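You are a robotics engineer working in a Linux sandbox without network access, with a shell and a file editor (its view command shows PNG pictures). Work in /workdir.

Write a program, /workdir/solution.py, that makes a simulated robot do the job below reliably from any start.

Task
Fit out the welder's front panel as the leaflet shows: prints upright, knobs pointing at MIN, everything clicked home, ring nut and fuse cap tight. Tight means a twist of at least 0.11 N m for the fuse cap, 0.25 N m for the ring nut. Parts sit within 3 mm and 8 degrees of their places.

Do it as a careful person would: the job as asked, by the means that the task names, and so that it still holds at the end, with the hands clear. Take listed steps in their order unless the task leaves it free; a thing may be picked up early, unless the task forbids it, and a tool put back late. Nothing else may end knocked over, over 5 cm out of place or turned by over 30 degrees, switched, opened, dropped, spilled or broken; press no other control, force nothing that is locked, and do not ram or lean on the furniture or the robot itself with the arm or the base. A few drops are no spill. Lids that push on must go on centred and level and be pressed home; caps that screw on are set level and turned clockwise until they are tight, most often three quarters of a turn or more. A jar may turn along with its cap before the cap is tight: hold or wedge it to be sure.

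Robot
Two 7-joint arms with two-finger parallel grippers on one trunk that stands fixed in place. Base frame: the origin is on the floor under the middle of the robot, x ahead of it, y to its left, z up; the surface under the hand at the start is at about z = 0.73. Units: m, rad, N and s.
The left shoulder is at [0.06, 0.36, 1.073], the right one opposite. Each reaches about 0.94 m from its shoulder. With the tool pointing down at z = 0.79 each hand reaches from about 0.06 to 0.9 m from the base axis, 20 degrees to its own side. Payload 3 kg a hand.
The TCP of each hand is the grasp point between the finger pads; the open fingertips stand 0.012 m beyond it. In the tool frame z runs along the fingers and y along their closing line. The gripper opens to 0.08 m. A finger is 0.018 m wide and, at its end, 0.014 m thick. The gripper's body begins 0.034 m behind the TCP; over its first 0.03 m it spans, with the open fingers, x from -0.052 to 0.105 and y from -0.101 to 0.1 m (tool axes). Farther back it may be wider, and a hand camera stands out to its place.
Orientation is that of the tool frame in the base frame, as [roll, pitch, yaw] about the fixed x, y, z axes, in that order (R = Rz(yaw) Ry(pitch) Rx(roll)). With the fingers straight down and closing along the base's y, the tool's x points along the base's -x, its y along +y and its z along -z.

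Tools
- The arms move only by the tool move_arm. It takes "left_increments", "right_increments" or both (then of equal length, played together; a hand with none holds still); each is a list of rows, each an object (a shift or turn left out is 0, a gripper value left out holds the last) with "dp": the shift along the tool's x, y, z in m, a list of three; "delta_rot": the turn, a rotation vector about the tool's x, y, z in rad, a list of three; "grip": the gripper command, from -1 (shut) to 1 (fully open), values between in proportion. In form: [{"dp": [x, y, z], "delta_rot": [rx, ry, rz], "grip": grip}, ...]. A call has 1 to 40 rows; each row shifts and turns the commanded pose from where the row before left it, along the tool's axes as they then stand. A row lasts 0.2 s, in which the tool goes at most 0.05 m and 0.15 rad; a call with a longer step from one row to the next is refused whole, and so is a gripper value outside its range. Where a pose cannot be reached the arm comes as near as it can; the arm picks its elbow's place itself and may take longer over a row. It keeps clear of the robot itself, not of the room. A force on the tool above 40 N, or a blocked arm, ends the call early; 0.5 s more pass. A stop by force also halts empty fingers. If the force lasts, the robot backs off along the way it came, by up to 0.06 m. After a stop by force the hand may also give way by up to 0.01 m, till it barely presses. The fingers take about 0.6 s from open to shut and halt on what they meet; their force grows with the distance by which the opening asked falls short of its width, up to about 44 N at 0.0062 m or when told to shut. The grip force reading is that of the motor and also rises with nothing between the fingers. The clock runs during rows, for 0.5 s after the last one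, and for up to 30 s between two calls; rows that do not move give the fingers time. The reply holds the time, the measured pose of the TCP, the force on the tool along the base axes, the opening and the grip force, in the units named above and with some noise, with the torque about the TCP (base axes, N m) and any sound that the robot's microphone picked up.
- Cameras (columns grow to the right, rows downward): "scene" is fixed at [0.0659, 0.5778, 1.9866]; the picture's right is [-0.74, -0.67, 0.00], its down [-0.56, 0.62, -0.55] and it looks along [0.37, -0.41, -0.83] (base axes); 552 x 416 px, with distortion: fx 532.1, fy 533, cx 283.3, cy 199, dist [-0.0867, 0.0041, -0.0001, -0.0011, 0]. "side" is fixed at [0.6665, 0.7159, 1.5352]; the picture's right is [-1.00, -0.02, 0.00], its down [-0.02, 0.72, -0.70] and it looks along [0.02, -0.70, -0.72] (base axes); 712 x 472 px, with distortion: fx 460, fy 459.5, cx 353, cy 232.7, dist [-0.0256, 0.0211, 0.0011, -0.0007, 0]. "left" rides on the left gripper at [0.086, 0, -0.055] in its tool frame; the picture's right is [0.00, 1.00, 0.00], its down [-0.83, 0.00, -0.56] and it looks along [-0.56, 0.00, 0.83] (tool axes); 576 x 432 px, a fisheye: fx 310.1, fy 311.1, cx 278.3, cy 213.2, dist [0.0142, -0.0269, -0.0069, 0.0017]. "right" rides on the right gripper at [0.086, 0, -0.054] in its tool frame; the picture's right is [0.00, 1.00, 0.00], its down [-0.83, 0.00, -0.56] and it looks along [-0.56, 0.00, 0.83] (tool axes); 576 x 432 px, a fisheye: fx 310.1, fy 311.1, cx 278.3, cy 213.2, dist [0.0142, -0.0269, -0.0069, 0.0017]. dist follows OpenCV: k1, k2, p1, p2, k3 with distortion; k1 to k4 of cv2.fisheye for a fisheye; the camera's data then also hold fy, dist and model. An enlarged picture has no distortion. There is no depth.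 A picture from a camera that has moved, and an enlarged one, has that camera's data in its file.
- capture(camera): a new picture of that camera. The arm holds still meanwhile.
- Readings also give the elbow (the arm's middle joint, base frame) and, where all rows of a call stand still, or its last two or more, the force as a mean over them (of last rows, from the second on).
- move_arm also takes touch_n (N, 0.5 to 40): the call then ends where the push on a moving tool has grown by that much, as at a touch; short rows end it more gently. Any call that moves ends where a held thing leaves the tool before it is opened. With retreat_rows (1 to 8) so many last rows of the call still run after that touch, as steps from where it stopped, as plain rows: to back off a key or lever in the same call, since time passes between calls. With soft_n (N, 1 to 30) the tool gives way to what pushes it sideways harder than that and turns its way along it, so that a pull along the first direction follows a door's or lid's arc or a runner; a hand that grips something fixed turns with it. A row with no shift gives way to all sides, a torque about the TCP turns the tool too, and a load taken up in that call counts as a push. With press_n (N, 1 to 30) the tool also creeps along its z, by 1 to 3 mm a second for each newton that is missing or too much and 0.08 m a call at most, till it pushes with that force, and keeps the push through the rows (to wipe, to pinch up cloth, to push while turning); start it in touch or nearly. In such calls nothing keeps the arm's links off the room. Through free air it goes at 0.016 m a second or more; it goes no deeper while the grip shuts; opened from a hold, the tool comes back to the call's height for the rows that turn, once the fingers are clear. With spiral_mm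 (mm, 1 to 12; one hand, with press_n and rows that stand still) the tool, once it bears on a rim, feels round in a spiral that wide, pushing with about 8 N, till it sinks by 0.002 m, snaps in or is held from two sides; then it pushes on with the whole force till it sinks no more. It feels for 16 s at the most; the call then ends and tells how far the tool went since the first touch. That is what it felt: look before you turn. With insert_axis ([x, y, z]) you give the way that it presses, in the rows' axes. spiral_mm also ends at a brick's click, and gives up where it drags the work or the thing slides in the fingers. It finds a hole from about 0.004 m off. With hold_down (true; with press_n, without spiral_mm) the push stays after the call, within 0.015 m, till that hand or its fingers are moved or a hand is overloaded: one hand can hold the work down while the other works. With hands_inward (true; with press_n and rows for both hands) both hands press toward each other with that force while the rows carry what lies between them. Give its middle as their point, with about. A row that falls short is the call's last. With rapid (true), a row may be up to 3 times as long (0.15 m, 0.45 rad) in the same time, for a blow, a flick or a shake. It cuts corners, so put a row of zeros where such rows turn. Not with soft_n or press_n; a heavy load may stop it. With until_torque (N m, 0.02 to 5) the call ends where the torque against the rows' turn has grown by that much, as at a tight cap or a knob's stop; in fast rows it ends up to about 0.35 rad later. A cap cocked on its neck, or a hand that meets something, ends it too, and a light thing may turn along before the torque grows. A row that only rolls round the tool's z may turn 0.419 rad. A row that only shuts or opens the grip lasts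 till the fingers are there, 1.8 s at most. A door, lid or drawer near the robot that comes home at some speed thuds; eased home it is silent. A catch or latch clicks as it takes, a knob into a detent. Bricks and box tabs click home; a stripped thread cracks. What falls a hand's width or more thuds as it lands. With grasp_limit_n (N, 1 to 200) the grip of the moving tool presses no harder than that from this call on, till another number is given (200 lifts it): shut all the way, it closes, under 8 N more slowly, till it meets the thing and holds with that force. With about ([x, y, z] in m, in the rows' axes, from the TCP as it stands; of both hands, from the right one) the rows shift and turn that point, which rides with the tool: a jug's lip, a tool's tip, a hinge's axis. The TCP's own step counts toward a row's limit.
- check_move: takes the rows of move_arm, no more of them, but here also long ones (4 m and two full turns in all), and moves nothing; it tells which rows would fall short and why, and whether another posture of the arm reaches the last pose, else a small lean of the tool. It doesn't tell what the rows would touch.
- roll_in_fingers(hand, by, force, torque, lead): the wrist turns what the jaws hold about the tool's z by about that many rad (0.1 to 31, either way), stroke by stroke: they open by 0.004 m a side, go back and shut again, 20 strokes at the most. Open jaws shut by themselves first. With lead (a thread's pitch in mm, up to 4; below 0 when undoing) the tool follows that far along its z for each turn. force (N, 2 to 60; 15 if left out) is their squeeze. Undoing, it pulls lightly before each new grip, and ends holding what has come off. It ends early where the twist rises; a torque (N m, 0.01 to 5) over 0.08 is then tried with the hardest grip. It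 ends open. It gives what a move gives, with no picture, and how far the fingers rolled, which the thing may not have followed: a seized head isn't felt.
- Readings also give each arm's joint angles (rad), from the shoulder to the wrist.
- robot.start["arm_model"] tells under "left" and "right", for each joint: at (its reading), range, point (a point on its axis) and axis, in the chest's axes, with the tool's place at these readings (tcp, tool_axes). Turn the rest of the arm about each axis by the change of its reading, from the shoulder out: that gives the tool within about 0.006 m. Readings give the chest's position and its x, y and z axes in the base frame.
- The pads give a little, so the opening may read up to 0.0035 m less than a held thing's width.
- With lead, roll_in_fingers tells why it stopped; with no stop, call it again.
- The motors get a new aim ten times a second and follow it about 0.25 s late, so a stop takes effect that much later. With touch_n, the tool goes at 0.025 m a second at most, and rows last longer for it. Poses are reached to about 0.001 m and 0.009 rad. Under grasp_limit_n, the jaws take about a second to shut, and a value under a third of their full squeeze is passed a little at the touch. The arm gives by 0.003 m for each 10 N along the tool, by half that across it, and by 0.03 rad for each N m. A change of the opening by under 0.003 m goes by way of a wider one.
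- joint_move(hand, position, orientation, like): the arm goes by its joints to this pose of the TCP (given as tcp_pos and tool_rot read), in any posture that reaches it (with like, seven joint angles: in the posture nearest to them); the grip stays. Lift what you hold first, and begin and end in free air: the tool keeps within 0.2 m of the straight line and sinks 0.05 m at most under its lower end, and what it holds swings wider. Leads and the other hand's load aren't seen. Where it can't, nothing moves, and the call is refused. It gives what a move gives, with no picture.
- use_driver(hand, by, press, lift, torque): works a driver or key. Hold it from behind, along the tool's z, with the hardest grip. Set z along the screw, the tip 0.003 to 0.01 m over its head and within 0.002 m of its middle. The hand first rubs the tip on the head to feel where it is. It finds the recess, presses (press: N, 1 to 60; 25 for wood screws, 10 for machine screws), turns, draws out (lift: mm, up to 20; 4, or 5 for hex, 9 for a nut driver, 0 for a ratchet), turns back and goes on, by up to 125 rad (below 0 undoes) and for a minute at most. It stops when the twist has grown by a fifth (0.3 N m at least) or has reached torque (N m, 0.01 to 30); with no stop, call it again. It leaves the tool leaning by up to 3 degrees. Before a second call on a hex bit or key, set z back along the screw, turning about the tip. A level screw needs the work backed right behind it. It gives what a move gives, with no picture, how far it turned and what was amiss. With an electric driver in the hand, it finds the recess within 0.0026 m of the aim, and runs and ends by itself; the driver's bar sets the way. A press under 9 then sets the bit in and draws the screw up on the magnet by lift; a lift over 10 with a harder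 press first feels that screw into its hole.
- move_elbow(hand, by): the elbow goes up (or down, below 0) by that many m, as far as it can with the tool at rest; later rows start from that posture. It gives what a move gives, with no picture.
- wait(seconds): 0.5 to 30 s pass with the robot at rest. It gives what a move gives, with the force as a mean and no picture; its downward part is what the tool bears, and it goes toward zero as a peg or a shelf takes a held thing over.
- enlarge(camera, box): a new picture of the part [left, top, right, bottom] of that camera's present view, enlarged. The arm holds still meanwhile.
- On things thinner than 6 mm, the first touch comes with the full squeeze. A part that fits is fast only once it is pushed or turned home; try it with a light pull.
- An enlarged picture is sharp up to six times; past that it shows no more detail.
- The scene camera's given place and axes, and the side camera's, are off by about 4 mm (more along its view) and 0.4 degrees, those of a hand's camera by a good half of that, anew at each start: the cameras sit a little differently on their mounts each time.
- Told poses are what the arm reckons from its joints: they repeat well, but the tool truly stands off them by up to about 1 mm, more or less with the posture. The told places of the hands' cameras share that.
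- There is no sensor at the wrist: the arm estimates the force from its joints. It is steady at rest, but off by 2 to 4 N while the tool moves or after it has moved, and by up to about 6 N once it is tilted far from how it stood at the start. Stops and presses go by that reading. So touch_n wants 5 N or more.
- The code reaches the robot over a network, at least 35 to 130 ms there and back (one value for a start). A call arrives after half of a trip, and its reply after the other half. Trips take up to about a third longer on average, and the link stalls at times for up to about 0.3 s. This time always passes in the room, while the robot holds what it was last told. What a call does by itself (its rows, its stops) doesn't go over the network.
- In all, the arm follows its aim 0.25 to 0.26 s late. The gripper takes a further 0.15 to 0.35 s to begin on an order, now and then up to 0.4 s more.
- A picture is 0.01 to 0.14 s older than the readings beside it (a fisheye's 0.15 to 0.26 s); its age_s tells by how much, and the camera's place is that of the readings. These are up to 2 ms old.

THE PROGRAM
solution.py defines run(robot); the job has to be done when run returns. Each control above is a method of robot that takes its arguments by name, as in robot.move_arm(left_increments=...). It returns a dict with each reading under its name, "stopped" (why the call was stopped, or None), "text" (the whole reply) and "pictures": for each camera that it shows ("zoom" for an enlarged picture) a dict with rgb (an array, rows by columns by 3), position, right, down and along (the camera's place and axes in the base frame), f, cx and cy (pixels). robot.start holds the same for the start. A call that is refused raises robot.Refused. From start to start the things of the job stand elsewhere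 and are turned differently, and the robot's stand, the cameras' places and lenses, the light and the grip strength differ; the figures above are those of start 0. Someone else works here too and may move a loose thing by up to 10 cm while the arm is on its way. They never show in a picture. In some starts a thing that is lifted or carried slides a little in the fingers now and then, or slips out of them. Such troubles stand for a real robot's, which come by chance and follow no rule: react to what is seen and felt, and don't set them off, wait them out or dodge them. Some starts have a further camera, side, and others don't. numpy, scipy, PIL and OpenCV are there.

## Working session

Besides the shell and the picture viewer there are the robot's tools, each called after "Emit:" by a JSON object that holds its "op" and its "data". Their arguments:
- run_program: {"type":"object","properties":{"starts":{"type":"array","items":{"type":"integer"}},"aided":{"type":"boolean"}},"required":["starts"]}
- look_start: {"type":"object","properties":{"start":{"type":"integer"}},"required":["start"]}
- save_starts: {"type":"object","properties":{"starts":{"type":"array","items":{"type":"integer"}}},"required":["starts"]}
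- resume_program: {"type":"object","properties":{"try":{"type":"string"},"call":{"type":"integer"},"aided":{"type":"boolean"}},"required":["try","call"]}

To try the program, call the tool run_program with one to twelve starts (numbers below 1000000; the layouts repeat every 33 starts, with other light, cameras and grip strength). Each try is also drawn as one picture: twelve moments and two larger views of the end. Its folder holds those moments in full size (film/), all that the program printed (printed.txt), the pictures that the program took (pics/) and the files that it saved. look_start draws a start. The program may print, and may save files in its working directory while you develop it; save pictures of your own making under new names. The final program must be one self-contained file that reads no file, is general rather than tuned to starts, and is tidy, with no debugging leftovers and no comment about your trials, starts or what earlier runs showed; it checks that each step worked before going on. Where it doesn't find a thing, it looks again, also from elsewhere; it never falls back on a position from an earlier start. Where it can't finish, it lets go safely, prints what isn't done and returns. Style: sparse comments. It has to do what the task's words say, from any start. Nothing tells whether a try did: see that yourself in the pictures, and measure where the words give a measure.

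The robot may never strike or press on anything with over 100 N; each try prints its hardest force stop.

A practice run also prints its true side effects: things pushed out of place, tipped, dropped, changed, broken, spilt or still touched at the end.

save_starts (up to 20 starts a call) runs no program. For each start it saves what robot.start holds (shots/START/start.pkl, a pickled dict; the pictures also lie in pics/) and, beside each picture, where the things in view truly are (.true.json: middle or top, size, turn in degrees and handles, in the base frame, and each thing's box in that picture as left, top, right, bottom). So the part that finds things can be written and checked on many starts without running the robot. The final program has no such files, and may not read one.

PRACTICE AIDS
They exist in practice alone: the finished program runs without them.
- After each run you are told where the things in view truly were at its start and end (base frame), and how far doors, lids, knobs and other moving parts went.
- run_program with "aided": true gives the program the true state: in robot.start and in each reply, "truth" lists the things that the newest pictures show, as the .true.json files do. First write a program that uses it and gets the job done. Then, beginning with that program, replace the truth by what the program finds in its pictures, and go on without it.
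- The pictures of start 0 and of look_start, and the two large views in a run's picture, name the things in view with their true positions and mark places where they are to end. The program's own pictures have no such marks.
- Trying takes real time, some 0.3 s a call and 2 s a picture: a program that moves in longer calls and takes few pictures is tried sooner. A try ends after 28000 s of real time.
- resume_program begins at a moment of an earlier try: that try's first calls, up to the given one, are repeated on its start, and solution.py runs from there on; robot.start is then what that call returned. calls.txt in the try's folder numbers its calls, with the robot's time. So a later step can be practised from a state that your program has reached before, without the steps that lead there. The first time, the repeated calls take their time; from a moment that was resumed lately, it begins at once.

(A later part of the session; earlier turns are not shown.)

```bash
cd /workdir; cat src/c_bench.py | sed -n 1,260p; sed -n 1,142p src/b_view.py
```

```text
# ---------------------------------------------------------------- the panel and the bench

PANEL_Z, BOARD_Z = TABLE_Z + 0.041, TABLE_Z + 0.024
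# The panel's prints in its own frame (x right, y up, mm): middle of the ink, width, height.
PRINTS = np.array([
    (-87.86, 90.12, 38, 9), (-17.83, 90.11, 33, 9), (47.92, 89.82, 25, 9), (99.37, 90.21, 39, 8),
    (-87.47, 36.03, 49, 8), (-18.48, 36.14, 56, 7), (48, 16, 22, 22), (100, 16, 22, 22),
    (46.58, -1.87, 37, 8), (99.26, -1.71, 26, 9), (104.15, -77.92, 30, 9), (32.03, -95.68, 39, 8),
    (-48, -92, 13, 13), (-100, -92, 13, 4), (-107.23, -18.73, 15, 7), (-37.29, -18.76, 15, 7),
    (-69.69, -18.75, 16, 6), (0.47, -18.76, 16, 6)])
BENCH = Grid((0.2, 1.2), (-0.9, 0.8), 2 * MM)


def disc_kernel(diameter, cell=BENCH.cell):
    size = int(round(diameter / cell)) | 1
    return cv2.getStructuringElement(cv2.MORPH_ELLIPSE, (size, size))


def opened(mask, diameter):
    return cv2.morphologyEx(mask.astype(np.uint8), cv2.MORPH_OPEN, disc_kernel(diameter)) > 0


def grown(mask, margin):
    return cv2.dilate(mask.astype(np.uint8), disc_kernel(2 * margin)) > 0


def ink(view, points, cell):
    """Bright thin strokes as they lie on a plane."""
    grey, seen = view.resample(view.rgb.max(2).astype(np.float32), points)
    size = int(6 * MM / cell) | 1
    return cv2.morphologyEx(grey, cv2.MORPH_TOPHAT, np.ones((size, size), np.uint8)), seen


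def print_pattern(points):
    """Where the panel has ink, at points in its frame."""
    pattern = np.zeros(points.shape[:-1], np.float32)
    for x, y, width, height in PRINTS * MM:
        dx, dy = np.abs(points[..., 0] - x), np.abs(points[..., 1] - y)
        ring = width == height > 20 * MM
        pattern[np.abs(np.hypot(dx, dy) - 9 * MM) < 2 * MM if ring else (dx < width / 2) & (dy < height / 2)] = 1
    return pattern


def blend(views, grid, z, measure):
    """The mean of measure(view, points) over the views, the steeper ones counting more."""
    points = grid.points(z)
    total, weights = np.zeros(grid.shape), np.full(grid.shape, 1e-9)
    for view in views:
        values, seen = measure(view, points)
        rays = view.position - points
        weight = seen * (rays[..., 2] / np.linalg.norm(rays, axis=-1)) ** 6
        total += weight * values
        weights += weight
    return (total / weights).astype(np.float32)


def like(tone, spread):
    def measure(view, points):
        tones, seen = view.resample(view.tones, points)
        return likeness(tones, tone, spread), seen
    return measure


def find_panel(views):
    """The panel's pose from its pattern of prints, or None."""
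    face = cv2.blur(blend(views, BENCH, PANEL_Z, like(PANEL_FACE, 0.2)), (9, 9))
    strokes = blend(views, BENCH, PANEL_Z, lambda view, points: ink(view, points, BENCH.cell))
    strokes = cv2.GaussianBlur(np.sqrt(strokes) * np.minimum(face * 4, 1), (0, 0), 1)
    window = Grid((-0.17, 0.17), (-0.17, 0.17), BENCH.cell)
    best = (0.3, None)
    for yaw in np.arange(-180, 180, 2) * DEG:
        local = window.points(0) @ yawed(yaw)
        inside = (np.abs(local[..., 0]) < 0.13) & (np.abs(local[..., 1]) < 0.103)
        pattern = cv2.GaussianBlur(print_pattern(local), (0, 0), 1)
        pattern = (pattern - pattern[inside].mean()) * inside
        scores = cv2.matchTemplate(strokes, pattern, cv2.TM_CCORR) / np.abs(pattern).sum()
        _, score, _, (column, row) = cv2.minMaxLoc(scores)
        if score > best[0]:
            best = score, frame(BENCH.at((row, column), PANEL_Z) - [*window.origin, 0], yawed(yaw))
    return best[1]


def print_sightings(view, panel):
    """The prints that a view shows clearly: their points on the panel, and their pixels."""
    grid = Grid((-0.15, 0.15), (-0.12, 0.12), 0.5 * MM)
    local = grid.points(0)
    strokes, seen = ink(view, apply(panel, local), grid.cell)
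    strokes *= seen
    pattern = print_pattern(local)[24:-24, 24:-24]
    scores = cv2.matchTemplate(np.sqrt(strokes), pattern - pattern.mean(), cv2.TM_CCORR)
    shift = np.array(cv2.minMaxLoc(scores)[3][::-1]) - 24
    points, pixels = [], []
    for x, y, width, height in PRINTS * MM:
        middle = grid.cells((x, y)) + shift
        for _ in range(2):
            low, high = (np.round(middle + side * (np.array([width, height]) / 2 + 2 * MM) / grid.cell).astype(int)
                         for side in (-1, 1))
            window = slice(max(low[0], 0), high[0] + 1), slice(max(low[1], 0), high[1] + 1)
            bright = np.percentile(strokes[window], 95)
            if not seen[window].all() or bright < 15:
                break
            middle = ndimage.center_of_mass(np.clip(strokes[window] / bright - 0.3, 0, 0.5)) + np.maximum(low, 0)
        else:
            if np.linalg.norm(middle - shift - grid.cells((x, y))) * grid.cell < 3 * MM:
                points.append((x, y, 0))
                pixels.append(view.project(apply(panel, grid.at(middle, 0))))
    return np.array(points), np.array(pixels)


def calibrate(views, panel):
    """Fits the hand cameras' mounts and the panel's pose to the prints.

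    Returns the panel's pose and its pose as each arm reckons places; None if the prints are not clear."""
    hands = {view.arm.name: view.arm for view in views}
    for _ in range(2):
        sightings = [(view, *print_sightings(view, panel)) for view in views]
        sightings = [s for s in sightings if len(s[1]) >= 6]
        if {s[0].arm.name for s in sightings} != set(HANDS):
            return None, None

        def panels(x):
            common = frame(panel[:3, 3] + x[:3], yawed(x[3]) @ panel[:3, :3])
            return common, {"left": shifted(common, x[4:7]), "right": shifted(common, -x[4:7])}

        def misfit(x):
            common, own = panels(x)
            mounts, wobbles = dict(zip(HANDS, x[7:19].reshape(2, 6))), x[19:].reshape(-1, 6)
            errors = [[(common[2, 3] - PANEL_Z) / (0.5 * MM)], x[4:7] / (0.4 * MM),
                      x[7:19] / np.tile([3 * MM] * 3 + [0.004] * 3, 2),
                      (wobbles / ([0.3 * MM] * 3 + [0.001] * 3)).ravel()]
            for (view, points, pixels), wobble in zip(sightings, wobbles):
                view.place(mounts[view.arm.name] + wobble)
                off = (view.project(apply(own[view.arm.name], points)) - pixels).ravel() / 0.25
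                errors.append(off / (1 + off ** 2 / 4) ** 0.25)
            return np.concatenate(errors)

        start = np.zeros(19 + 6 * len(sightings))
        start[7:19] = np.concatenate([hands[name].correction for name in HANDS])
        fit = least_squares(misfit, start, x_scale=MM, max_nfev=15)
        panel, own = panels(fit.x)
        for name, mount in zip(HANDS, fit.x[7:19].reshape(2, 6)):
            hands[name].correction = mount
        for view in views:
            view.place(view.arm.correction)
    DEBUG['cal'] = fit, sightings #DEV
    return panel, own


def mat_seen(views):
    """Cells of the bench where some view shows bare mat."""
    points = BENCH.points(TABLE_Z)
    best = np.zeros(BENCH.shape, np.float32)
    for view in views:
        values, seen = like(MAT, 0.14)(view, points)
        best = np.maximum(best, values * seen)
    return opened(best > 0.5, 10 * MM)


def mat_extent(mat):
    """The near, far, right and left limits of the mat; there may be walls beyond them."""
    broad = opened(mat, 40 * MM)
    rows, columns = np.nonzero(broad.sum(1) > 40)[0], np.nonzero(broad.sum(0) > 40)[0]
    if not len(rows) or not len(columns):
        raise Trouble("the bench is not in view")
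    (near, right, _), (far, left, _) = BENCH.at([(rows[0], columns[0]), (rows[-1], columns[-1])], 0)
    return near, far, right, left


def heights_of(parts):
    tops = np.zeros(BENCH.shape, np.float32)
    bodies = [apply(part.pose, body) for part in parts for body in part.shape.bodies]
    for body in sorted(bodies, key=lambda body: body[:, 2].max()):
        BENCH.fill(tops, body, body[:, 2].max())
    return tops


class Bench:
    """Heights of everything but the loose parts."""

    def __init__(self, views, panel):
        points = BENCH.points(TABLE_Z)
        mat = mat_seen(views)
        self.pose, self.taken = panel, np.zeros(BENCH.shape, bool)
        self.near, self.far, self.right, self.left = mat_extent(mat)
        self.inside = ((points[..., :2] > (self.near + 0.02, self.right + 0.015))
                       & (points[..., :2] < (self.far - 0.03, self.left - 0.015))).all(-1)
        local = np.abs(apply(inverse(panel), points)[..., :2]) / MM
        self.jig = (local < (158, 118)).all(-1)
        self.panel = (local < (135, 105)).all(-1)
        self.boards = self.find_boards(views, (local < (520, 260)).all(-1) & ~self.jig)
        self.floor = np.full(BENCH.shape, TABLE_Z, np.float32)
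        self.floor[self.jig] = TABLE_Z + 7 * MM
        self.floor[(local < (145, 103)).all(-1)] = PANEL_Z - 5 * MM
        self.floor[self.panel] = PANEL_Z
        self.floor[self.boards] = BOARD_Z
        for x, y, radius, height in PANEL_FITTINGS:
            BENCH.fill(self.floor, apply(panel, (disc(2 * radius, 0) + (x, y, 0)) * MM), PANEL_Z + height * MM)

        covered = ~mat & ~grown(self.jig | self.boards, 14 * MM)
        covered |= ~opened(~covered, 30 * MM) & ~grown(self.jig | self.boards, 60 * MM)
        self.foreign = ndimage.binary_opening(covered, np.ones((35, 35)))
        behind = self.foreign & (points[..., 0] > panel[0, 3] + 0.125)
        self.floor[self.foreign] = TABLE_Z + 50 * MM
        # A tent card rises steeply from its front edge.
        rise = np.cumsum(behind, 0) * BENCH.cell * 3.0
        self.floor[behind] = TABLE_Z + np.clip(rise, 0.01, 0.275)[behind]
        x, y, _ = np.moveaxis(points, -1, 0)
        self.floor[(x > self.far + 0.01) | (y < self.right - 0.005) | (y > self.left + 0.005)] = 2.0

    def add(self, part):
        """Counts a mounted part among the fixed things."""
        tops = heights_of([part])
        self.floor = np.maximum(self.floor, tops)
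        self.taken |= grown(tops > 0, 4 * MM)

    def height(self, points, heights=None):
        heights = self.floor if heights is None else heights
        cells = np.round(BENCH.cells(points)).astype(int)
        return heights[np.clip(cells[..., 0], 0, BENCH.shape[0] - 1), np.clip(cells[..., 1], 0, BENCH.shape[1] - 1)]

    def in_sight(self, points, eye):
        rays = eye - points
        rays /= np.linalg.norm(rays, axis=-1, keepdims=True)
        clear = np.ones(points.shape[:-1], bool)
        for distance in (0.004, 0.012, 0.022, 0.035, 0.08, 0.15):
            passing = points + rays * distance
            clear &= passing[..., 2] > self.height(passing) - 2 * MM
        return clear

    def find_boards(self, views, region):
        beige = blend(views, BENCH, BOARD_Z, like(BOARD, 0.07)) > 0.4
        labels, count = ndimage.label(opened(ndimage.binary_fill_holes(beige & region), 24 * MM))
        boards = np.zeros(BENCH.shape, np.uint8)
        for label in range(1, count + 1):
            cells = np.argwhere(labels == label)
            box = cv2.minAreaRect(cells.astype(np.float32))
            if len(cells) * BENCH.cell ** 2 > 0.03 and max(box[1]) * BENCH.cell < 0.24:
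                BENCH.fill(boards, BENCH.at(cv2.boxPoints(box), 0), 1)
        return boards > 0


def disc(diameter, z, count=20):
    angles = np.arange(count) * 2 * math.pi / count
    return np.column_stack([np.cos(angles) * diameter / 2, np.sin(angles) * diameter / 2, np.full(count, z)])


# What stands up from the panel: x, y, radius, height (mm).
PANEL_FITTINGS = [(32, -60, 20, 10), (104, -56, 11, 8), (-88, 4, 6, 14), (-18, 4, 6, 14),
                  (-141, 41, 10, 6), (141, 41, 10, 6), (-141, -26, 10, 6), (141, -26, 10, 6)]


# ---------------------------------------------------------------- pictures

MAT_HUES = np.array([-0.34, -0.07])
MAT, BOARD, PANEL_FACE = np.array([[0, 0, 0], [0.55, 0.32, 0], [-0.1, 0.18, 0.33]])


def likeness(tones, tone, spread):
    return np.exp(-((tones[..., 1] - tone[1]) ** 2 + (tones[..., 2] - tone[2]) ** 2) / spread ** 2)


def corners(x, y, z):
    return np.array([[a, b, c] for a in x for b in y for c in z], float)


def finger_blocks(opening):
    """Convex pieces of the two fingers, as corner points in the tool frame."""
    blocks = []
    for side in (-1, 1):
        def level(z, half_width, inner, outer):
            return corners((-half_width, half_width), side * (opening / 2 / MM + np.array([inner, outer])), (z,))
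        blocks.append(np.vstack([level(12, 9, 0, 12), level(-7, 9.5, 0, 17)]) * MM)
        blocks.append(np.vstack([level(-5, 10, 3, 17), level(-24, 11, 5, 27), level(-36, 11, -2, 28)]) * MM)
    return blocks


class View:
    """One picture with the place of its camera."""

    def __init__(self, picture, arm):
        self.arm, self.tool, self.opening = arm, arm.pose, arm.opening
        self.rgb = np.ascontiguousarray(picture["rgb"], np.uint8)
        self.told = camera_frame(picture)
        self.focal = np.array([picture["f"], picture.get("fy", picture["f"])])
        self.centre = np.array([picture["cx"], picture["cy"]]) - 0.4
        self.fisheye = picture["dist"] if picture.get("model") == "fisheye" else None
        self.place(arm.correction)
        self.valid = self.unobstructed()
        self.tones = self.balanced()
        self.changed = np.zeros(self.valid.shape, np.float32)

    def place(self, correction):
        self.pose = self.told @ frame(correction[:3], turn(correction[3:]))
        self.position = self.pose[:3, 3]

    def project(self, points):
        local = (np.asarray(points) - self.position) @ self.pose[:3, :3]
        return lens_pixels(local, self.focal, self.centre, self.fisheye)

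    def rays(self, pixels):
        flat = (np.asarray(pixels, float) - self.centre) / self.focal
        depth = np.ones(flat.shape[:-1] + (1,))
        if self.fisheye is not None:
            seen = angle = np.linalg.norm(flat, axis=-1, keepdims=True) + 1e-9
            for _ in range(5):
                angle = seen / fisheye_stretch(angle, self.fisheye)
            flat, depth = flat / seen * np.sin(angle), np.cos(angle)
        return np.concatenate([flat, depth], -1) @ self.pose[:3, :3].T

    def on_level(self, pixels, z):
        rays = self.rays(pixels)
        return self.position + rays * ((z - self.position[2]) / np.minimum(rays[..., 2:], -1e-3))

    def unobstructed(self):
        height, width = self.rgb.shape[:2]
        valid = np.ones((height, width), np.uint8)
        if self.fisheye is not None:
            rows, columns = np.ogrid[:height, :width]
            valid[np.hypot(columns - self.centre[0], rows - self.centre[1]) > 305] = 0
        palm = [corners((0.01, 0.028), (y, y + 0.02), (-0.05, -0.034)) for y in np.arange(-0.1, 0.09, 0.02)]
        for block in finger_blocks(self.opening) + palm:
            pixels = np.clip(self.project(apply(self.tool, block)), -3000, 3000)
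            cv2.fillConvexPoly(valid, cv2.convexHull(pixels.astype(np.int32)), 0)
        margin = 2 * int(self.focal[0] * 0.012) + 1
        return cv2.erode(valid, np.ones((margin, margin), np.uint8)) if self.fisheye is not None else valid

    def balanced(self):
        """Brightness and two hues (log scale), relative to the bench mat."""
        logs = np.log(cv2.GaussianBlur(self.rgb.astype(np.float32), (0, 0), 0.7) + 10)
        tones = np.dstack([logs.mean(2), logs[..., 0] - logs[..., 1], logs[..., 2] - logs[..., 1]])
        sample = tones[::3, ::3][self.valid[::3, ::3] > 0]
        if self.fisheye is not None:
            mat = np.linalg.norm(sample[:, 1:] - MAT_HUES, axis=1) < 0.18
            if mat.mean() > 0.2:
                self.arm.mat_tones.append(np.median(sample[mat], 0))
        usual, *hues = np.median(self.arm.mat_tones or [np.r_[np.median(sample[:, 0]), MAT_HUES]], 0)
        levels = [sample[np.linalg.norm(sample[:, 1:] - hues - tone[1:], axis=1) < 0.06, 0] - tone[0]
                  for tone in (MAT, BOARD, PANEL_FACE)]
        levels = np.concatenate(levels)
        level = np.clip(np.median(levels) if len(levels) > 0.05 * len(sample) else usual, usual - 0.25, usual + 0.4)
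        return tones - np.float32([level, *hues])

    def compare(self, earlier):
        """Notes what looks different from an earlier view from the same place."""
        points = self.on_level(np.dstack(np.indices(self.valid.shape)[::-1]), TABLE_Z + 0.03)
        before, seen = earlier.resample(earlier.tones, points)
        low, high = (limit(before, np.ones((3, 3), np.uint8)) for limit in (cv2.erode, cv2.dilate))
        excess = np.maximum(low - self.tones, self.tones - high) / np.float32([0.3, 0.14, 0.14])
        self.changed = np.clip(2 * excess.max(2) - 0.6, 0, 1) * seen

    def resample(self, image, points):
        """The image's values at a grid of points, and where they are in view."""
        pixels = self.project(points).astype(np.float32)
        values = cv2.remap(image, pixels[..., 0], pixels[..., 1], cv2.INTER_LINEAR)
        return values, cv2.remap(self.valid, pixels[..., 0], pixels[..., 1], cv2.INTER_NEAREST) > 0


def fisheye_stretch(angle, k):
    square = angle * angle
    return 1 + square * (k[0] + square * (k[1] + square * (k[2] + square * k[3])))


def lens_pixels(local, focal, centre, fisheye):
    if fisheye is None:
        return centre + focal * local[..., :2] / np.maximum(local[..., 2:], 1e-3)
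    radius = np.linalg.norm(local[..., :2], axis=-1, keepdims=True) + 1e-9
    angle = np.minimum(np.arctan2(radius, local[..., 2:]), 1.3)
    return centre + focal * local[..., :2] / radius * angle * fisheye_stretch(angle, fisheye)


class Grid:
    """A level raster over the table: rows run along x, columns along y."""

    def __init__(self, x, y, cell):
        self.origin, self.cell = np.array([x[0], y[0]]), cell
        self.shape = round((x[1] - x[0]) / cell), round((y[1] - y[0]) / cell)

    def points(self, z):
        rows, columns = np.indices(self.shape)
        return self.at(np.stack([rows, columns], -1), z)

    def at(self, cells, z):
        xy = self.origin + np.asarray(cells) * self.cell
        return np.concatenate([xy, np.full(xy.shape[:-1] + (1,), z)], -1)

    def cells(self, points):
        return (np.asarray(points)[..., :2] - self.origin) / self.cell

    def fill(self, image, points, value):
        outline = cv2.convexHull(np.round(self.cells(points)[:, ::-1] * 16).astype(np.int32))
        cv2.fillConvexPoly(image, outline, value, shift=4)
```

```bash
cd /workdir; cat src/d_parts.py; cat dev/spy.py; cat dev/off.py
```

```text
# ---------------------------------------------------------------- the parts

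NEUTRAL = np.array([0.29, 0.11])
# Tone (brightness, two hues), and its spread in brightness, in saturation and across it.
MATERIALS = {
    "black": ((-0.72, 0.24, 0.09), (0.36, 0.10, 0.05)),
    "shade": ((-0.80, 0.08, 0.04), (0.42, 0.13, 0.05)),
    "white": ((0.60, 0.31, 0.09), (0.28, 0.06, 0.06)),
    "cream": ((0.35, 0.35, -0.08), (0.35, 0.07, 0.07)),
    "steel": ((0.10, 0.20, 0.06), (0.48, 0.11, 0.06)),
    "grey": ((0.15, 0.27, 0.14), (0.26, 0.04, 0.04)),
    "brass": ((-0.15, 0.48, -0.58), (0.40, 0.26, 0.10)),
    "red": ((-0.27, 1.17, 0.12), (0.28, 0.30, 0.08)),
    "blue": ((-0.15, -0.06, 0.67), (0.26, 0.20, 0.10)),
    "green": ((-0.20, -0.52, -0.45), (0.26, 0.22, 0.08)),
    "yellow": ((0.12, 0.52, -0.88), (0.25, 0.30, 0.08)),
    "orange": ((-0.08, 0.83, -0.48), (0.30, 0.15, 0.08)),
}
TO_MIN = yawed(225 * DEG)


def oblong(width, depth, z, x=0.0, y=0.0):
    return np.array([(x + a * width / 2, y + b * depth / 2, z) for a, b in ((1, 1), (-1, 1), (-1, -1), (1, -1))])


def stroke(x0, y0, x1, y1, width, z):
    along = np.array([x1 - x0, y1 - y0, 0.0])
    across = np.cross((0, 0, 1), along) / np.linalg.norm(along) * width / 2
    start = np.array([x0, y0, z])
    return np.array([start - across, start + along - across, start + along + across, start + across])


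def solid(material, *outlines, marks=()):
    """A convex body with flat marks on it; a mark's corners run anticlockwise as seen from outside."""
    return material, np.vstack(outlines), marks


def drum(material, diameter, bottom, top, chamfer=0.0, marks=()):
    foot = [disc(diameter - 2 * chamfer, bottom)] if chamfer else []
    return solid(material, *foot, disc(diameter, bottom + chamfer), disc(diameter, top), marks=marks)


class Shape:
    """A part as a stack of convex bodies, in mm from the middle of its foot, its print along y."""

    def __init__(self, *solids, square=False, turned=False):
        self.parts, self.square, self.turned = solids, square, turned or square
        self.dial = turned and not square
        self.materials = sorted(({s[0] for s in solids} | {m[0] for s in solids for m in s[2]}) - {"any"})
        self.colour = next(name for name in [*reversed(MATERIALS), "gleam"] if name in self.materials)
        label = {name: i + 1 for i, name in enumerate(self.materials)} | {"any": 0}
        chunks, self.solids = [], []

        def keep(points):
            first = sum(map(len, chunks))
            chunks.append(points * MM)
            return slice(first, first + len(points))

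        for material, points, marks in solids:
            faces = [(label[name], keep(p), np.cross(p[1] - p[0], p[2] - p[1]), p[0] * MM) for name, p in marks]
            self.solids.append((label[material], keep(points), points[:, 2].min() * MM, faces))
        self.points = np.vstack(chunks)
        self.bodies = [self.points[span] for _, span, _, _ in self.solids]
        self.hull = np.vstack(self.bodies)
        self.middle = np.array([0, 0, (self.hull[:, 2].min() + self.hull[:, 2].max()) / 2])
        self.radius = np.linalg.norm(self.hull - self.middle, axis=1).max()
        self.foot = self.hull[:, 2].min()

    def head(self):
        """What shows of the part when its stem is in a hole."""
        return Shape(*self.parts[1:], square=self.square, turned=self.turned) if self.parts[1:] else self

    def draw(self, labels, pixels, eye):
        """Paints the materials as seen from eye (in the part's frame)."""
        pixels = (pixels * 16).astype(np.int32)
        below = [s for s in self.solids if s[2] < eye[2]]
        for label, span, _, faces in self.solids[:len(below) - 1 if below else None:-1] + below:
            cv2.fillConvexPoly(labels, cv2.convexHull(pixels[span]), label, shift=4)
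            for mark, outline, normal, point in faces:
                if normal @ (eye - point) > 0:
                    cv2.fillConvexPoly(labels, pixels[outline], mark, shift=4)


def meter(colour):
    face = [(colour, oblong(45, 21, 24, y=2.5)), ("white", oblong(45, 4.2, 24, y=-11)),
            ("any", oblong(21.5, 9.4, 24, -5.3, 2.6)), ("any", oblong(7, 9.4, 24, 13.7, 2.6))]
    return Shape(solid("black", oblong(42, 23, 0), oblong(44.4, 25.6, 1.5), oblong(44.4, 25.6, 17)),
                 solid("black", oblong(49, 30, 17), oblong(49, 30, 22), oblong(46, 27, 23.8), marks=face),
                 square=True)


def rocker(colour):
    def sloped(points):
        return points + np.outer(points[:, 1], (0, 0, 0.173))

    signs = [("ink", stroke(0, 2, 0, 10, 1, 27.3)), ("ink", disc(6.6, 27.3, 12) - (0, 7, 0)),
             (colour, disc(4.6, 27.3, 12) - (0, 7, 0))]
    return Shape(solid("black", oblong(18.6, 25.6, 0), oblong(21, 28, 1.5), oblong(21, 28, 17)),
                 solid("black", oblong(24.6, 31.6, 17), oblong(24.6, 31.6, 22.5), oblong(22.6, 29.6, 24)),
                 solid(colour, oblong(18.8, 26, 24), sloped(oblong(18.8, 26, 27.25)),
                       marks=[(name, sloped(points)) for name, points in signs]),
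                 square=True)


def lens(colour):
    return Shape(drum("shade", 12, 0, 17, 1.2), drum("steel", 16.5, 17, 23.5),
                 solid(colour, disc(14, 23.5), disc(13.5, 27), disc(10, 30)))


def terminal(colour):
    socket = [("brass", disc(18, 30)), ("any", disc(10, 30))]
    return Shape(drum(colour, 22, 0, 17, 1.2), drum(colour, 31.4, 17, 30, marks=socket))


def knob(colour):
    side = np.array([(12, -1.1, 3.5), (12, 1.1, 3.5), (12, 1.1, 19), (12, -1.1, 19)])
    pointer = [("white", points @ TO_MIN.T) for points in (stroke(0, 0, 12, 0, 2.2, 19.2), side)]
    return Shape(drum("black", 28.6, 0, 3),
                 drum("black", 23.6, 3, 18.3, marks=[(colour, disc(20.6, 18.8)), *pointer]), turned=True)


def connector():
    holes = [("black", disc(d, 36, 12) + (x, y, 0))
             for x, y, d in ((0, 3.4, 8.5), (0, -8.2, 4), (-8, -4.7, 2.4), (8, -4.7, 2.4))]
    return Shape(drum("brass", 23, 0, 18, 1.2), drum("brass", 35.6, 18, 22),
                 drum("brass", 25.8, 22, 36, marks=holes), turned=True)


def fuse_cap():
    letters = [(-7.1, -2, -7.1, 2), (-7.1, 1.7, -4.4, 1.7), (-7.1, 0, -4.6, 0), (-3.4, -1.2, -3.4, 2),
               (-0.7, -1.2, -0.7, 2), (-3.1, -1.7, -1, -1.7), (0.6, 1.7, 3, 1.7), (0.5, 0.9, 3.2, -0.8),
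               (0.4, -1.7, 3, -1.7), (4.5, -2, 4.5, 2), (4.5, 1.7, 7.3, 1.7), (4.5, 0, 7.1, 0), (4.5, -1.7, 7.4, -1.7)]
    return Shape(solid("black", disc(22.4, 0), disc(22.4, 21.8), disc(20, 23),
                       marks=[("ink", stroke(*line, 0.5, 23)) for line in letters]), turned=True)


BUSH = Shape(drum("orange", 31, 0, 15, 1.2), drum("orange", 38.4, 15, 22, marks=[("any", disc(24, 22))]))
NUT = Shape(drum("black", 51.6, 0, 22, marks=[("any", disc(28, 22)), ("any", disc(41, 0)[::-1])]))
FUSE = Shape(drum("steel", 6, 0, 6), drum("cream", 5.4, 6, 26), drum("steel", 6, 26, 32))
FUSE_IN_HOLE = Shape(drum("gap", 7.8, 20, 20.1), drum("any", 5.8, 20.1, 30.5), drum("gleam", 5.8, 30.5, 32))
FUSE_IN_HOLDER = Shape(drum("any", 5.4, 21, 26), drum("steel", 6, 26, 32))


class Part:
    def __init__(self, name, shape, hole, seat, entry, tip, clicks=False, thread=None):
        """hole: x, y on the panel; seat, entry: its foot's height over the panel when pushed in and when
        it first meets the hole; tip: how far up it the fingertips hold it (all mm).
        thread: its lead (mm), how far it screws down (mm) and the twist to give it (N m)."""
        self.name, self.shape, self.clicks, self.thread = name, shape, clicks, thread
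        self.head = FUSE_IN_HOLE if shape is FUSE else shape.head()
        self.hole, self.seat, self.entry, self.tip = np.array(hole) * MM, seat * MM, entry * MM, tip * MM
        self.pose, self.guess, self.last_seen, self.mounted = None, None, None, False

    @property
    def middle(self):
        return apply(self.pose, self.shape.middle)

    def twin_of(self, other):
        """Whether the two differ in colour only."""
        return np.array_equal(self.shape.hull, other.shape.hull)

    def target(self, panel):
        return panel @ frame([*self.hole, self.seat])


def leaflet_steps():
    return [
        Part("volt meter", meter("red"), (-88, 66), -17, 0, 18.2, clicks=True),
        Part("amp meter", meter("blue"), (-18, 66), -17, 0, 18.2, clicks=True),
        Part("gas rocker", rocker("grey"), (48, 66), -17, 0, 18.2, clicks=True),
        Part("power rocker", rocker("red"), (100, 66), -17, 0, 18.2, clicks=True),
        Part("ready lens", lens("green"), (48, 16), -17, 0, 18.2, clicks=True),
        Part("overheat lens", lens("yellow"), (100, 16), -17, 0, 18.2, clicks=True),
        Part("insulating bush", BUSH, (32, -60), -5, 10, 16),
        Part("torch connector", connector(), (32, -60), -1, 17, 24),
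        Part("ring nut", NUT, (32, -60), 8.3, 24, 8, thread=(2, 5.3, 0.35)),
        Part("fuse", FUSE, (104, -56), -13, 8, 23.5),
        Part("fuse cap", fuse_cap(), (104, -56), 4.5, 19, 10, thread=(1, 3, 0.16)),
        Part("plus terminal", terminal("red"), (-48, -66), -17, 0, 19, clicks=True),
        Part("minus terminal", terminal("black"), (-100, -66), -17, 0, 19, clicks=True),
        Part("voltage knob", knob("red"), (-88, 4), 2, 14, 6, clicks=True),
        Part("speed knob", knob("blue"), (-18, 4), 2, 14, 6, clicks=True),
    ]


# ---------------------------------------------------------------- fitting shapes to pictures

def material_density(tones, material):
    tone, spread = MATERIALS[material]
    hue = np.array(tone[1:]) - NEUTRAL
    x, y = hue / (np.linalg.norm(hue) + 1e-9)
    axes = np.float32([[1, 0, 0], [0, x, -y], [0, y, x]]) / np.float32(spread)
    distance = np.square((tones - np.float32(tone)) @ axes).sum(-1)
    return np.exp(-distance / 2) / np.float32(15.75 * np.prod(spread))


def surround_density(tones, surround):
    """How common each pixel's tone is round about, in full light or in shadow."""
    step, low, size = np.array([0.12, 0.04, 0.04]), np.array([-2.2, -1.2, -1.8]), (32, 80, 80)
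    bins = np.clip(((tones - low) / step).astype(int), 0, np.array(size) - 1)
    index = np.ravel_multi_index(tuple(np.moveaxis(bins, -1, 0)), size)
    counts = np.bincount(index[surround], minlength=np.prod(size)).reshape(size).astype(np.float32)
    counts[:-2] += 0.25 * counts[2:] + 0
    counts[:-4] += 0.10 * counts[4:]
    density = ndimage.gaussian_filter(counts, 0.9, truncate=3) / (counts.sum() + 1) / np.prod(step)
    return density.ravel()[index].astype(np.float32)


class Patch:
    """What one view shows round a place, laid on a plane through it, as evidence for each material."""

    def __init__(self, view, plane, reach, cell, bench=None):
        self.cell, self.half, self.local = cell, round(reach / cell), inverse(plane)
        self.eye, self.camera = view.position, apply(self.local, view.position)
        offsets = (np.indices((2 * self.half + 1,) * 2)[::-1] - self.half) * cell
        points = apply(plane, np.dstack([*offsets, 0 * offsets[0]]))
        shrink = cell * view.focal[0] / np.linalg.norm(self.camera)
        tones = cv2.GaussianBlur(view.tones, (0, 0), 0.4 * shrink) if shrink > 1.5 else view.tones
        self.tones, self.seen = view.resample(tones, points)
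        self.surround = surround_density(self.tones, self.seen & (np.hypot(*offsets) > 0.8 * reach))
        if bench is not None:
            rays = self.eye - points
            share = ((plane[:3, 3] - points) * rays).sum(-1) / np.square(rays).sum(-1)
            self.seen &= bench.in_sight(points + rays * share[..., None], self.eye)
        self.maps, self.stacks = {}, {}

    def evidence(self, material):
        if material not in self.maps:
            if material == "ink":
                level = self.tones[..., 0]
                value = np.clip((level - cv2.GaussianBlur(level, (0, 0), 1.2 * MM / self.cell)) * 40, -2, 6)
            elif material in ("gap", "gleam"):
                # A hole is darker than the board round it, and bright metal is bluer.
                board = self.tones[self.seen & (likeness(self.tones, BOARD, 0.1) > 0.5)]
                level, _, blue = np.moveaxis(self.tones - (np.median(board, 0) if len(board) else BOARD), -1, 0)
                value = np.clip(-level / 0.07 - 2.5 if material == "gap" else
                                np.minimum(blue / 0.022 - 2.5, level / 0.1 + 4), -2, 2)
            else:
                ratio = (material_density(self.tones, material) + 0.05) / (self.surround + 0.1)
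                value = np.clip(np.log(ratio), -2, 2)
            self.maps[material] = (value * self.seen * (self.cell / MM) ** 2 / 2).astype(np.float32)
        return self.maps[material]

    def render(self, shape, pose):
        points = apply(self.local @ pose, shape.points)
        stretch = self.camera[2] / np.maximum(self.camera[2] - points[:, 2:], 0.01)
        pixels = (self.camera[:2] + (points[:, :2] - self.camera[:2]) * stretch) / self.cell + self.half
        labels = np.zeros(self.seen.shape, np.uint8)
        shape.draw(labels, pixels, (self.eye - pose[:3, 3]) @ pose[:3, :3])
        return labels

    def score(self, shape, pose):
        """The area (mm2) that agrees with the shape, less the area that disagrees."""
        if shape not in self.stacks:
            maps = [self.evidence(name) for name in shape.materials]
            self.stacks[shape] = np.concatenate([0 * maps[0], *maps]).ravel()
        labels = self.render(shape, pose).ravel()
        inside = np.flatnonzero(labels)
        return float(self.stacks[shape][labels[inside] * np.intp(labels.size) + inside].sum())

    def area(self, shape, pose):
        return np.count_nonzero(self.render(shape, pose) * self.seen) * (self.cell / MM) ** 2

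    def bare(self, shape, pose):
        """The share of the shape's outline in which the mat or a board shows."""
        tones = self.tones[(self.render(shape, pose) > 0) & self.seen]
        ground = np.maximum(likeness(tones, MAT, 0.09), likeness(tones, BOARD, 0.05) * (tones[:, 0] > 0))
        return np.count_nonzero(ground > 0.5) / max(len(tones), 100 * (MM / self.cell) ** 2)

    def scores_around(self, shape, pose, span):
        """The score for every shift along the plane by up to span cells."""
        labels = self.render(shape, pose)[span:-span, span:-span]
        scores = np.zeros((2 * span + 1,) * 2, np.float32)
        for label, name in enumerate(shape.materials, 1):
            mask = np.uint8(labels == label)
            x, y, width, height = cv2.boundingRect(mask)
            if width and name != "ink":
                window = self.evidence(name)[y:y + height + 2 * span, x:x + width + 2 * span]
                scores += cv2.matchTemplate(window, np.float32(mask[y:y + height, x:x + width]), cv2.TM_CCORR)
        return scores

    def ink_score(self, shape, pose):
        """The score and the area of the shape's print, which may be shifted a little."""
        span = round(1.4 * MM / self.cell)
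        mask = np.uint8(self.render(shape, pose) == shape.materials.index("ink") + 1)[span:-span, span:-span]
        x, y, width, height = cv2.boundingRect(mask)
        if not width:
            return 0, 0
        window = self.evidence("ink")[y:y + height + 2 * span, x:x + width + 2 * span]
        scores = cv2.matchTemplate(window, np.float32(mask[y:y + height, x:x + width]), cv2.TM_CCORR)
        return scores.max(), np.count_nonzero(mask * self.seen[span:-span, span:-span]) * (self.cell / MM) ** 2

    def colour_score(self, shape, pose):
        """The score and the area of the shape's most telling material alone."""
        mask = self.render(shape, pose) == shape.materials.index(shape.colour) + 1
        return self.evidence(shape.colour)[mask].sum(), np.count_nonzero(mask & self.seen) * (self.cell / MM) ** 2


def total_score(patches, shape, pose):
    return sum(patch.score(shape, pose) for patch in patches) / len(patches)


def agreement(patches, shape, pose):
    """From -1 to 1: how well the pictures bear the pose out."""
    area = sum(patch.area(shape, pose) for patch in patches) / len(patches)
    return total_score(patches, shape, pose) / max(area, 20)


def nudged(shape, pose, change):
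    """The pose shifted by change[:3] and turned by change[3:] about the shape's middle."""
    middle = apply(pose, shape.middle)
    rotation = turn(change[3:]) @ pose[:3, :3]
    return frame(middle + change[:3] - rotation @ shape.middle, rotation)


def refine(patches, shape, pose, freedoms, steps, penalty=lambda pose: 0.0):
    """Climbs to the best pose along the freedoms (rows of shift and turn), with ever smaller steps."""
    freedoms = np.array(freedoms, float) * ([1] * 3 + [1.5 / shape.radius] * 3)

    def cost(x):
        trial = nudged(shape, pose, x @ freedoms)
        return penalty(trial) - total_score(patches, shape, trial)

    for step in steps:
        simplex = np.vstack([np.zeros(len(freedoms)), np.eye(len(freedoms)) * step])
        options = {"initial_simplex": simplex - simplex.mean(0), "xatol": step / 12, "fatol": 1e9, "maxfev": 220}
        result = minimize(cost, simplex[0], method="Nelder-Mead", options=options)
        if result.fun < cost(simplex[0]):
            pose = nudged(shape, pose, result.x @ freedoms)
    return pose


def freedoms_of(shape, pose, upright):
    spin = [np.r_[0, 0, 0, pose[:3, 2]]] if shape.turned else []
    if upright:
        return [*np.eye(6)[:2], *spin]
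    return [*np.eye(6)[:3], np.r_[0, 0, 0, pose[:3, 0]], np.r_[0, 0, 0, pose[:3, 1]], *spin]


def best_spin(patches, shape, pose):
    if not shape.turned:
        return pose
    spins = (0, math.pi) if shape.square else np.arange(0, 360, 6) * DEG
    poses = [pose @ frame(rotation=yawed(angle)) for angle in spins]
    if "ink" in shape.materials and shape.dial:
        return max(poses, key=lambda spun: sum(patch.ink_score(shape, spun)[0] for patch in patches))
    return max(poses, key=lambda spun: total_score(patches, shape, spun))


def attitudes(shape, lying):
    """Rotations in which the shape may rest, for a first search."""
    if not lying:
        return [yawed(a * DEG) for a in range(0, 360, 15 if shape.square else 360)]
    spins = (0, 90, 180, 270) if shape.square else (0,)
    tilts = (20, 82) if shape.square else (25, 55, 80, 105, 130, 155)
    leaning = [yawed(a * DEG) @ turn([t * DEG, 0, 0]) @ yawed(s * DEG)
               for a in range(0, 360, 24) for t in tilts for s in spins]
    return leaning + [r @ DOWN for r in attitudes(shape, False)]


def resting(shape, rotation, xy, floor):
    lowest = (shape.hull @ rotation[2]).min()
    return frame(np.r_[xy - (rotation @ shape.middle)[:2], floor - lowest], rotation)


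def search(patches, shape, xy, floor, lying, span=10 * MM):
    """Resting poses near xy, the likeliest first. The patches lie on one level plane."""
    cell = patches[0].cell
    cells, found = round(span / cell), []
    for rotation in attitudes(shape, lying):
        pose = resting(shape, rotation, xy, floor)
        _, score, _, place = cv2.minMaxLoc(sum(p.scores_around(shape, pose, cells) for p in patches))
        found.append((score, shifted(pose, np.r_[(np.array(place) - cells) * cell, 0])))
    return [pose for _, pose in sorted(found, key=lambda f: -f[0])]


# ---- development only
import time as _time, pickle as _pickle
DEBUG = {}
TRUTH = {}
_LOG = []
_T0 = _time.time()
_SPY = []
_print = print
np.set_printoptions(precision=4, suppress=True, linewidth=200)
def _fmt(a):
    if isinstance(a, np.ndarray): return '[' + ' '.join(f'{x:.1f}' if np.abs(a).max() > 1.3 or a.size > 3 or np.abs(a).max() < .3 and 0 else f'{x:.4g}' for x in np.round(a.ravel(), 4)) + ']'
    if isinstance(a, (list, tuple)): return '[' + ', '.join(map(_fmt, a)) + ']'
    if isinstance(a, float): return f'{a:.4g}'
    return str(a)
def log(*a):
    _LOG.append(f'#{_SPY[0].n if _SPY else 0} ' + ' '.join(map(_fmt, a)))
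    try: open('log.txt', 'a').write(_LOG[-1] + '\n') if _SPY else None
    except Exception: pass
def print(*a, **k):
    log('!!', *a); _print(*a, **k)
def _truth(part):
    return TRUTH.get('panel fuse' if part.name == 'fuse' else part.name)
def describe(g):
    t = _truth(g.part); s = f'{g.agreement * 100:.0f}/{g.colour * 100:.0f}/w{g.worth:.0f}'
    tl = tilt_of(g.pose) / DEG
    m = apply(g.pose, g.part.shape.middle)
    if t is None: return s + f'@{m[0]:.3f},{m[1]:.3f}' + (f',T{tl:.0f}' if tl > .5 else '')
    e = (m - t['centre']) * 1000
    s += f' e{e[0]:.1f},{e[1]:.1f}' + (f',z{e[2]:.1f}' if abs(e[2]) > 1 else '') if np.linalg.norm(e) < 20 else f' FAR@{m[0]:.3f},{m[1]:.3f}'
    if tl > .5 or t['tilt']: s += f" T{tl:.0f}/{t['tilt']}"
    elif g.shape.turned: s += f" y{wrap(lean_and_yaw(g.pose[:3, :3])[1] - t['yaw'] * DEG) / DEG:.1f}"
    return s
def truth_in_hand(part, pose):
    t = _truth(part)
    if t is None: return ''
    return (np.array(t['centre']) - apply(pose, part.shape.middle)) * 1000, 'tilt', t['tilt'], 'yaw', t['yaw']
class Spy:
    def __init__(s, robot):
        s.r, s.n, s.start, s.Refused, s.pics = robot, 0, robot.start, robot.Refused, []
        s.elbow = s.j4 = 0; s.joints = []; _SPY.append(s); s.take(robot.start); s.last = robot.start
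    def take(s, r):
        for t in r.get('truth') or []: TRUTH[t['name']] = t
    def __getattr__(s, name):
        f = getattr(s.r, name)
        def call(**k):
            r = f(**k); s.n += 1
            if name in ('capture', 'enlarge'):
                s.take(r); h = k['camera']
                if h in HANDS:
                    a = s.job.arms[h]
                    s.pics.append(dict(n=s.n, hand=h, kind=name, pose=a.pose, opening=a.opening, correction=a.correction.copy(), tones=list(a.mat_tones)[-40:], truth={t['name']: t for t in r.get('truth') or []}))
            elif name != 'check_move':
                s.last = r
                if 'right_elbow' in r:
                    s.joints.append((s.n, r['left_joint angles'], r['right_joint angles'], r['right_elbow'], [r[h + k] for h in HANDS for k in ('_tcp_pos', '_tool_rot')])); s.elbow = min(s.elbow, r['right_elbow'][1]); s.j4 = max(s.j4, r['right_joint angles'][3], r['left_joint angles'][3])
                if name in ('joint_move', 'move_elbow'): log('  .', name, k['hand'], np.round(r[k['hand'] + '_joint angles'], 2).tolist())
                if r.get('heard') and 'spiral_mm' not in k or r['stopped'] and 'spiral_mm' not in k and name == 'move_arm': log('  .', name, r.get('heard'), r['stopped'], [np.round(r[h + '_tcp_pos'], 3).tolist() for h in HANDS if h + '_increments' in k])
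            return r
        return call
    def finish(s):
        job = s.job
        try:
            _pickle.dump(dict(pics=s.pics, joints=s.joints, panel=job.panel, panels=job.panels, bench={k: (v.astype(np.float16) if k == 'floor' and 0 else v) for k, v in vars(job.bench).items()}), open('data.pkl', 'wb'))
        except Exception as e: _print('dump', e)
        _print(f"elbow {s.elbow:.3f} wall {job.bench.right if job.bench else 0:.3f} j4 {s.j4:.2f} calls {s.n} clock {s.last['clock']:.0f} real {_time.time() - _T0:.0f}")
import sys,glob,json,pickle,os
import numpy as np,cv2
cv2.setNumThreads(1)
sys.path.insert(0,'/workdir/dev')
from sheet import sheet
for f in sorted(glob.glob('/workdir/src/*.py')): exec(compile(open(f).read(),f,'exec'))
exec(open('/workdir/dev/spy.py').read()); print=_print
np.set_printoptions(precision=3,suppress=True,linewidth=170)
def loadpic(f):
    c=json.load(open(f[:-4]+'.json')); c['rgb']=cv2.imread(f)[:,:,::-1].copy(); return c
def files(run): return sorted(glob.glob(f'/workdir/runs/{run}/pics/*.png'),key=lambda f:int(f.split('/')[-1].split('_')[0]))
MOUNT=frame([0.086,0,-0.0545],np.array([[0,1,0],[-0.8277,0,-0.5612],[-0.5612,0,0.8277]]).T)
class Fake:
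    def __init__(s,name): s.name=name; s.correction=np.zeros(6); s.opening=.08; s.mat_tones=[]
def survey(start):
    run=f'011_start{start}'; log=pickle.load(open(f'/workdir/runs/{run}/log.pkl','rb'))
    fs=[f for f in files(run) if not f.split('/')[-1].startswith('000')]
    V=[];truth={}; arms={h:Fake(h) for h in HANDS}
    for f,r in zip(fs,log):
        h=f.split('_')[-1][:-4]; a=arms[h]
        p=loadpic(f); a.pose=camera_frame(p)@inverse(MOUNT)
        V.append(View(p,a)); truth.update({t['name']:t for t in r['truth']})
    return V,truth
STARTS=[33,35,37,38,39,50,51,52,53,57,59,60]
def save(im,f='a.png'): cv2.imwrite('/workdir/view/'+f,np.ascontiguousarray(im[...,::-1]) if im.ndim==3 else im)
def up(im): return np.ascontiguousarray(im[::-1,::-1])
def tile(ims,cols):
    h=max(i.shape[0] for i in ims); w=max(i.shape[1] for i in ims); out=[]
    for i in ims:
        if i.ndim==2: i=np.dstack([i]*3)
        c=np.zeros((h,w,3),np.uint8); c[:i.shape[0],:i.shape[1]]=i; out.append(c)
    while len(out)%cols: out.append(np.zeros((h,w,3),np.uint8))
    return np.vstack([np.hstack(out[i:i+cols]) for i in range(0,len(out),cols)])
HE0={'right':np.array([1.65,-3.15,-0.39,-1.61,1.36,-2.65])/1000,'left':np.array([1.12,-0.52,-5.34,-2.14,-1.06,0.71])/1000}
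def mkview(f,h,opening=.08,he=None,hues=None):
    a=Fake(h); p=loadpic(f); a.pose=camera_frame(p)@inverse(MOUNT); a.opening=opening
    if he is not None: a.correction=he
    if hues is not None: a.mat_hues=list(hues)
    return View(p,a)
def overlay(v,shape,pose,size=300,rad=None,g=.7):
    c=apply(pose,shape.middle); d=v.position-c; d/=np.linalg.norm(d); x=np.cross(v.pose[:3,1],d); x/=np.linalg.norm(x)
    plane=frame(c,np.column_stack([x,np.cross(d,x),d])); rad=rad or shape.radius*1.35
    p=Patch(v,plane,rad,rad*2/size); off=(np.indices(p.seen.shape)[::-1]-p.half)*p.cell
    im,ok=v.resample(v.rgb,apply(plane,np.dstack([*off,0*off[0]]))); im=(255*(im/255.)**g).astype(np.uint8); im[~ok,0]=np.minimum(im[~ok,0].astype(int)+40,255)
    L=p.render(shape,pose); e=(L!=np.roll(L,1,0))|(L!=np.roll(L,1,1)); im[e]=(255,0,255); return im[:size,:size][:,::-1].copy()
def label(im,t,y=14): im=np.ascontiguousarray(im); cv2.putText(im,t,(3,y),0,.45,(255,255,0),1,cv2.LINE_AA); return im
PARTS={p.name:p for p in leaflet_steps()}; PARTS['panel fuse']=PARTS['fuse']
def truepose(t): return frame([*t['centre'][:2],t['foot_top_z'][0]],yawed(t['yaw']*DEG))
class Run:
    def __init__(s,run):
        s.dir=glob.glob(f'/workdir/runs/{run}*')[0]; d=pickle.load(open(s.dir+'/data.pkl','rb')); s.__dict__.update(d)
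        fs=[f for f in files(s.dir.split('/')[-1]) if not f.split('/')[-1].startswith('000')]
        assert len(fs)==len(s.pics),(len(fs),len(s.pics))
        s.by={p['n']:dict(p,file=f) for p,f in zip(s.pics,fs)}
        s.B=Bench.__new__(Bench); s.B.pose=s.panel; s.B.taken=np.zeros(BENCH.shape,bool); s.B.__dict__.update(d['bench'])
    def view(s,n):
        p=s.by[n]; a=Fake(p['hand']); a.pose=p['pose']; a.opening=p['opening']; a.correction=p['correction']; a.mat_tones=list(p['tones']) if 'tones' in p else [np.r_[4.45,p['hues']]]*9
        return View(loadpic(p['file']),a)
    def before(s,n,k): return [m for m in s.by if m<=n][-k:]
    def im(s,n,size=380,g=.7): return label(cv2.resize((255*(cv2.imread(s.by[n]['file'])[...,::-1]/255.)**g).astype(np.uint8),(size,size),interpolation=cv2.INTER_AREA),str(n))
```

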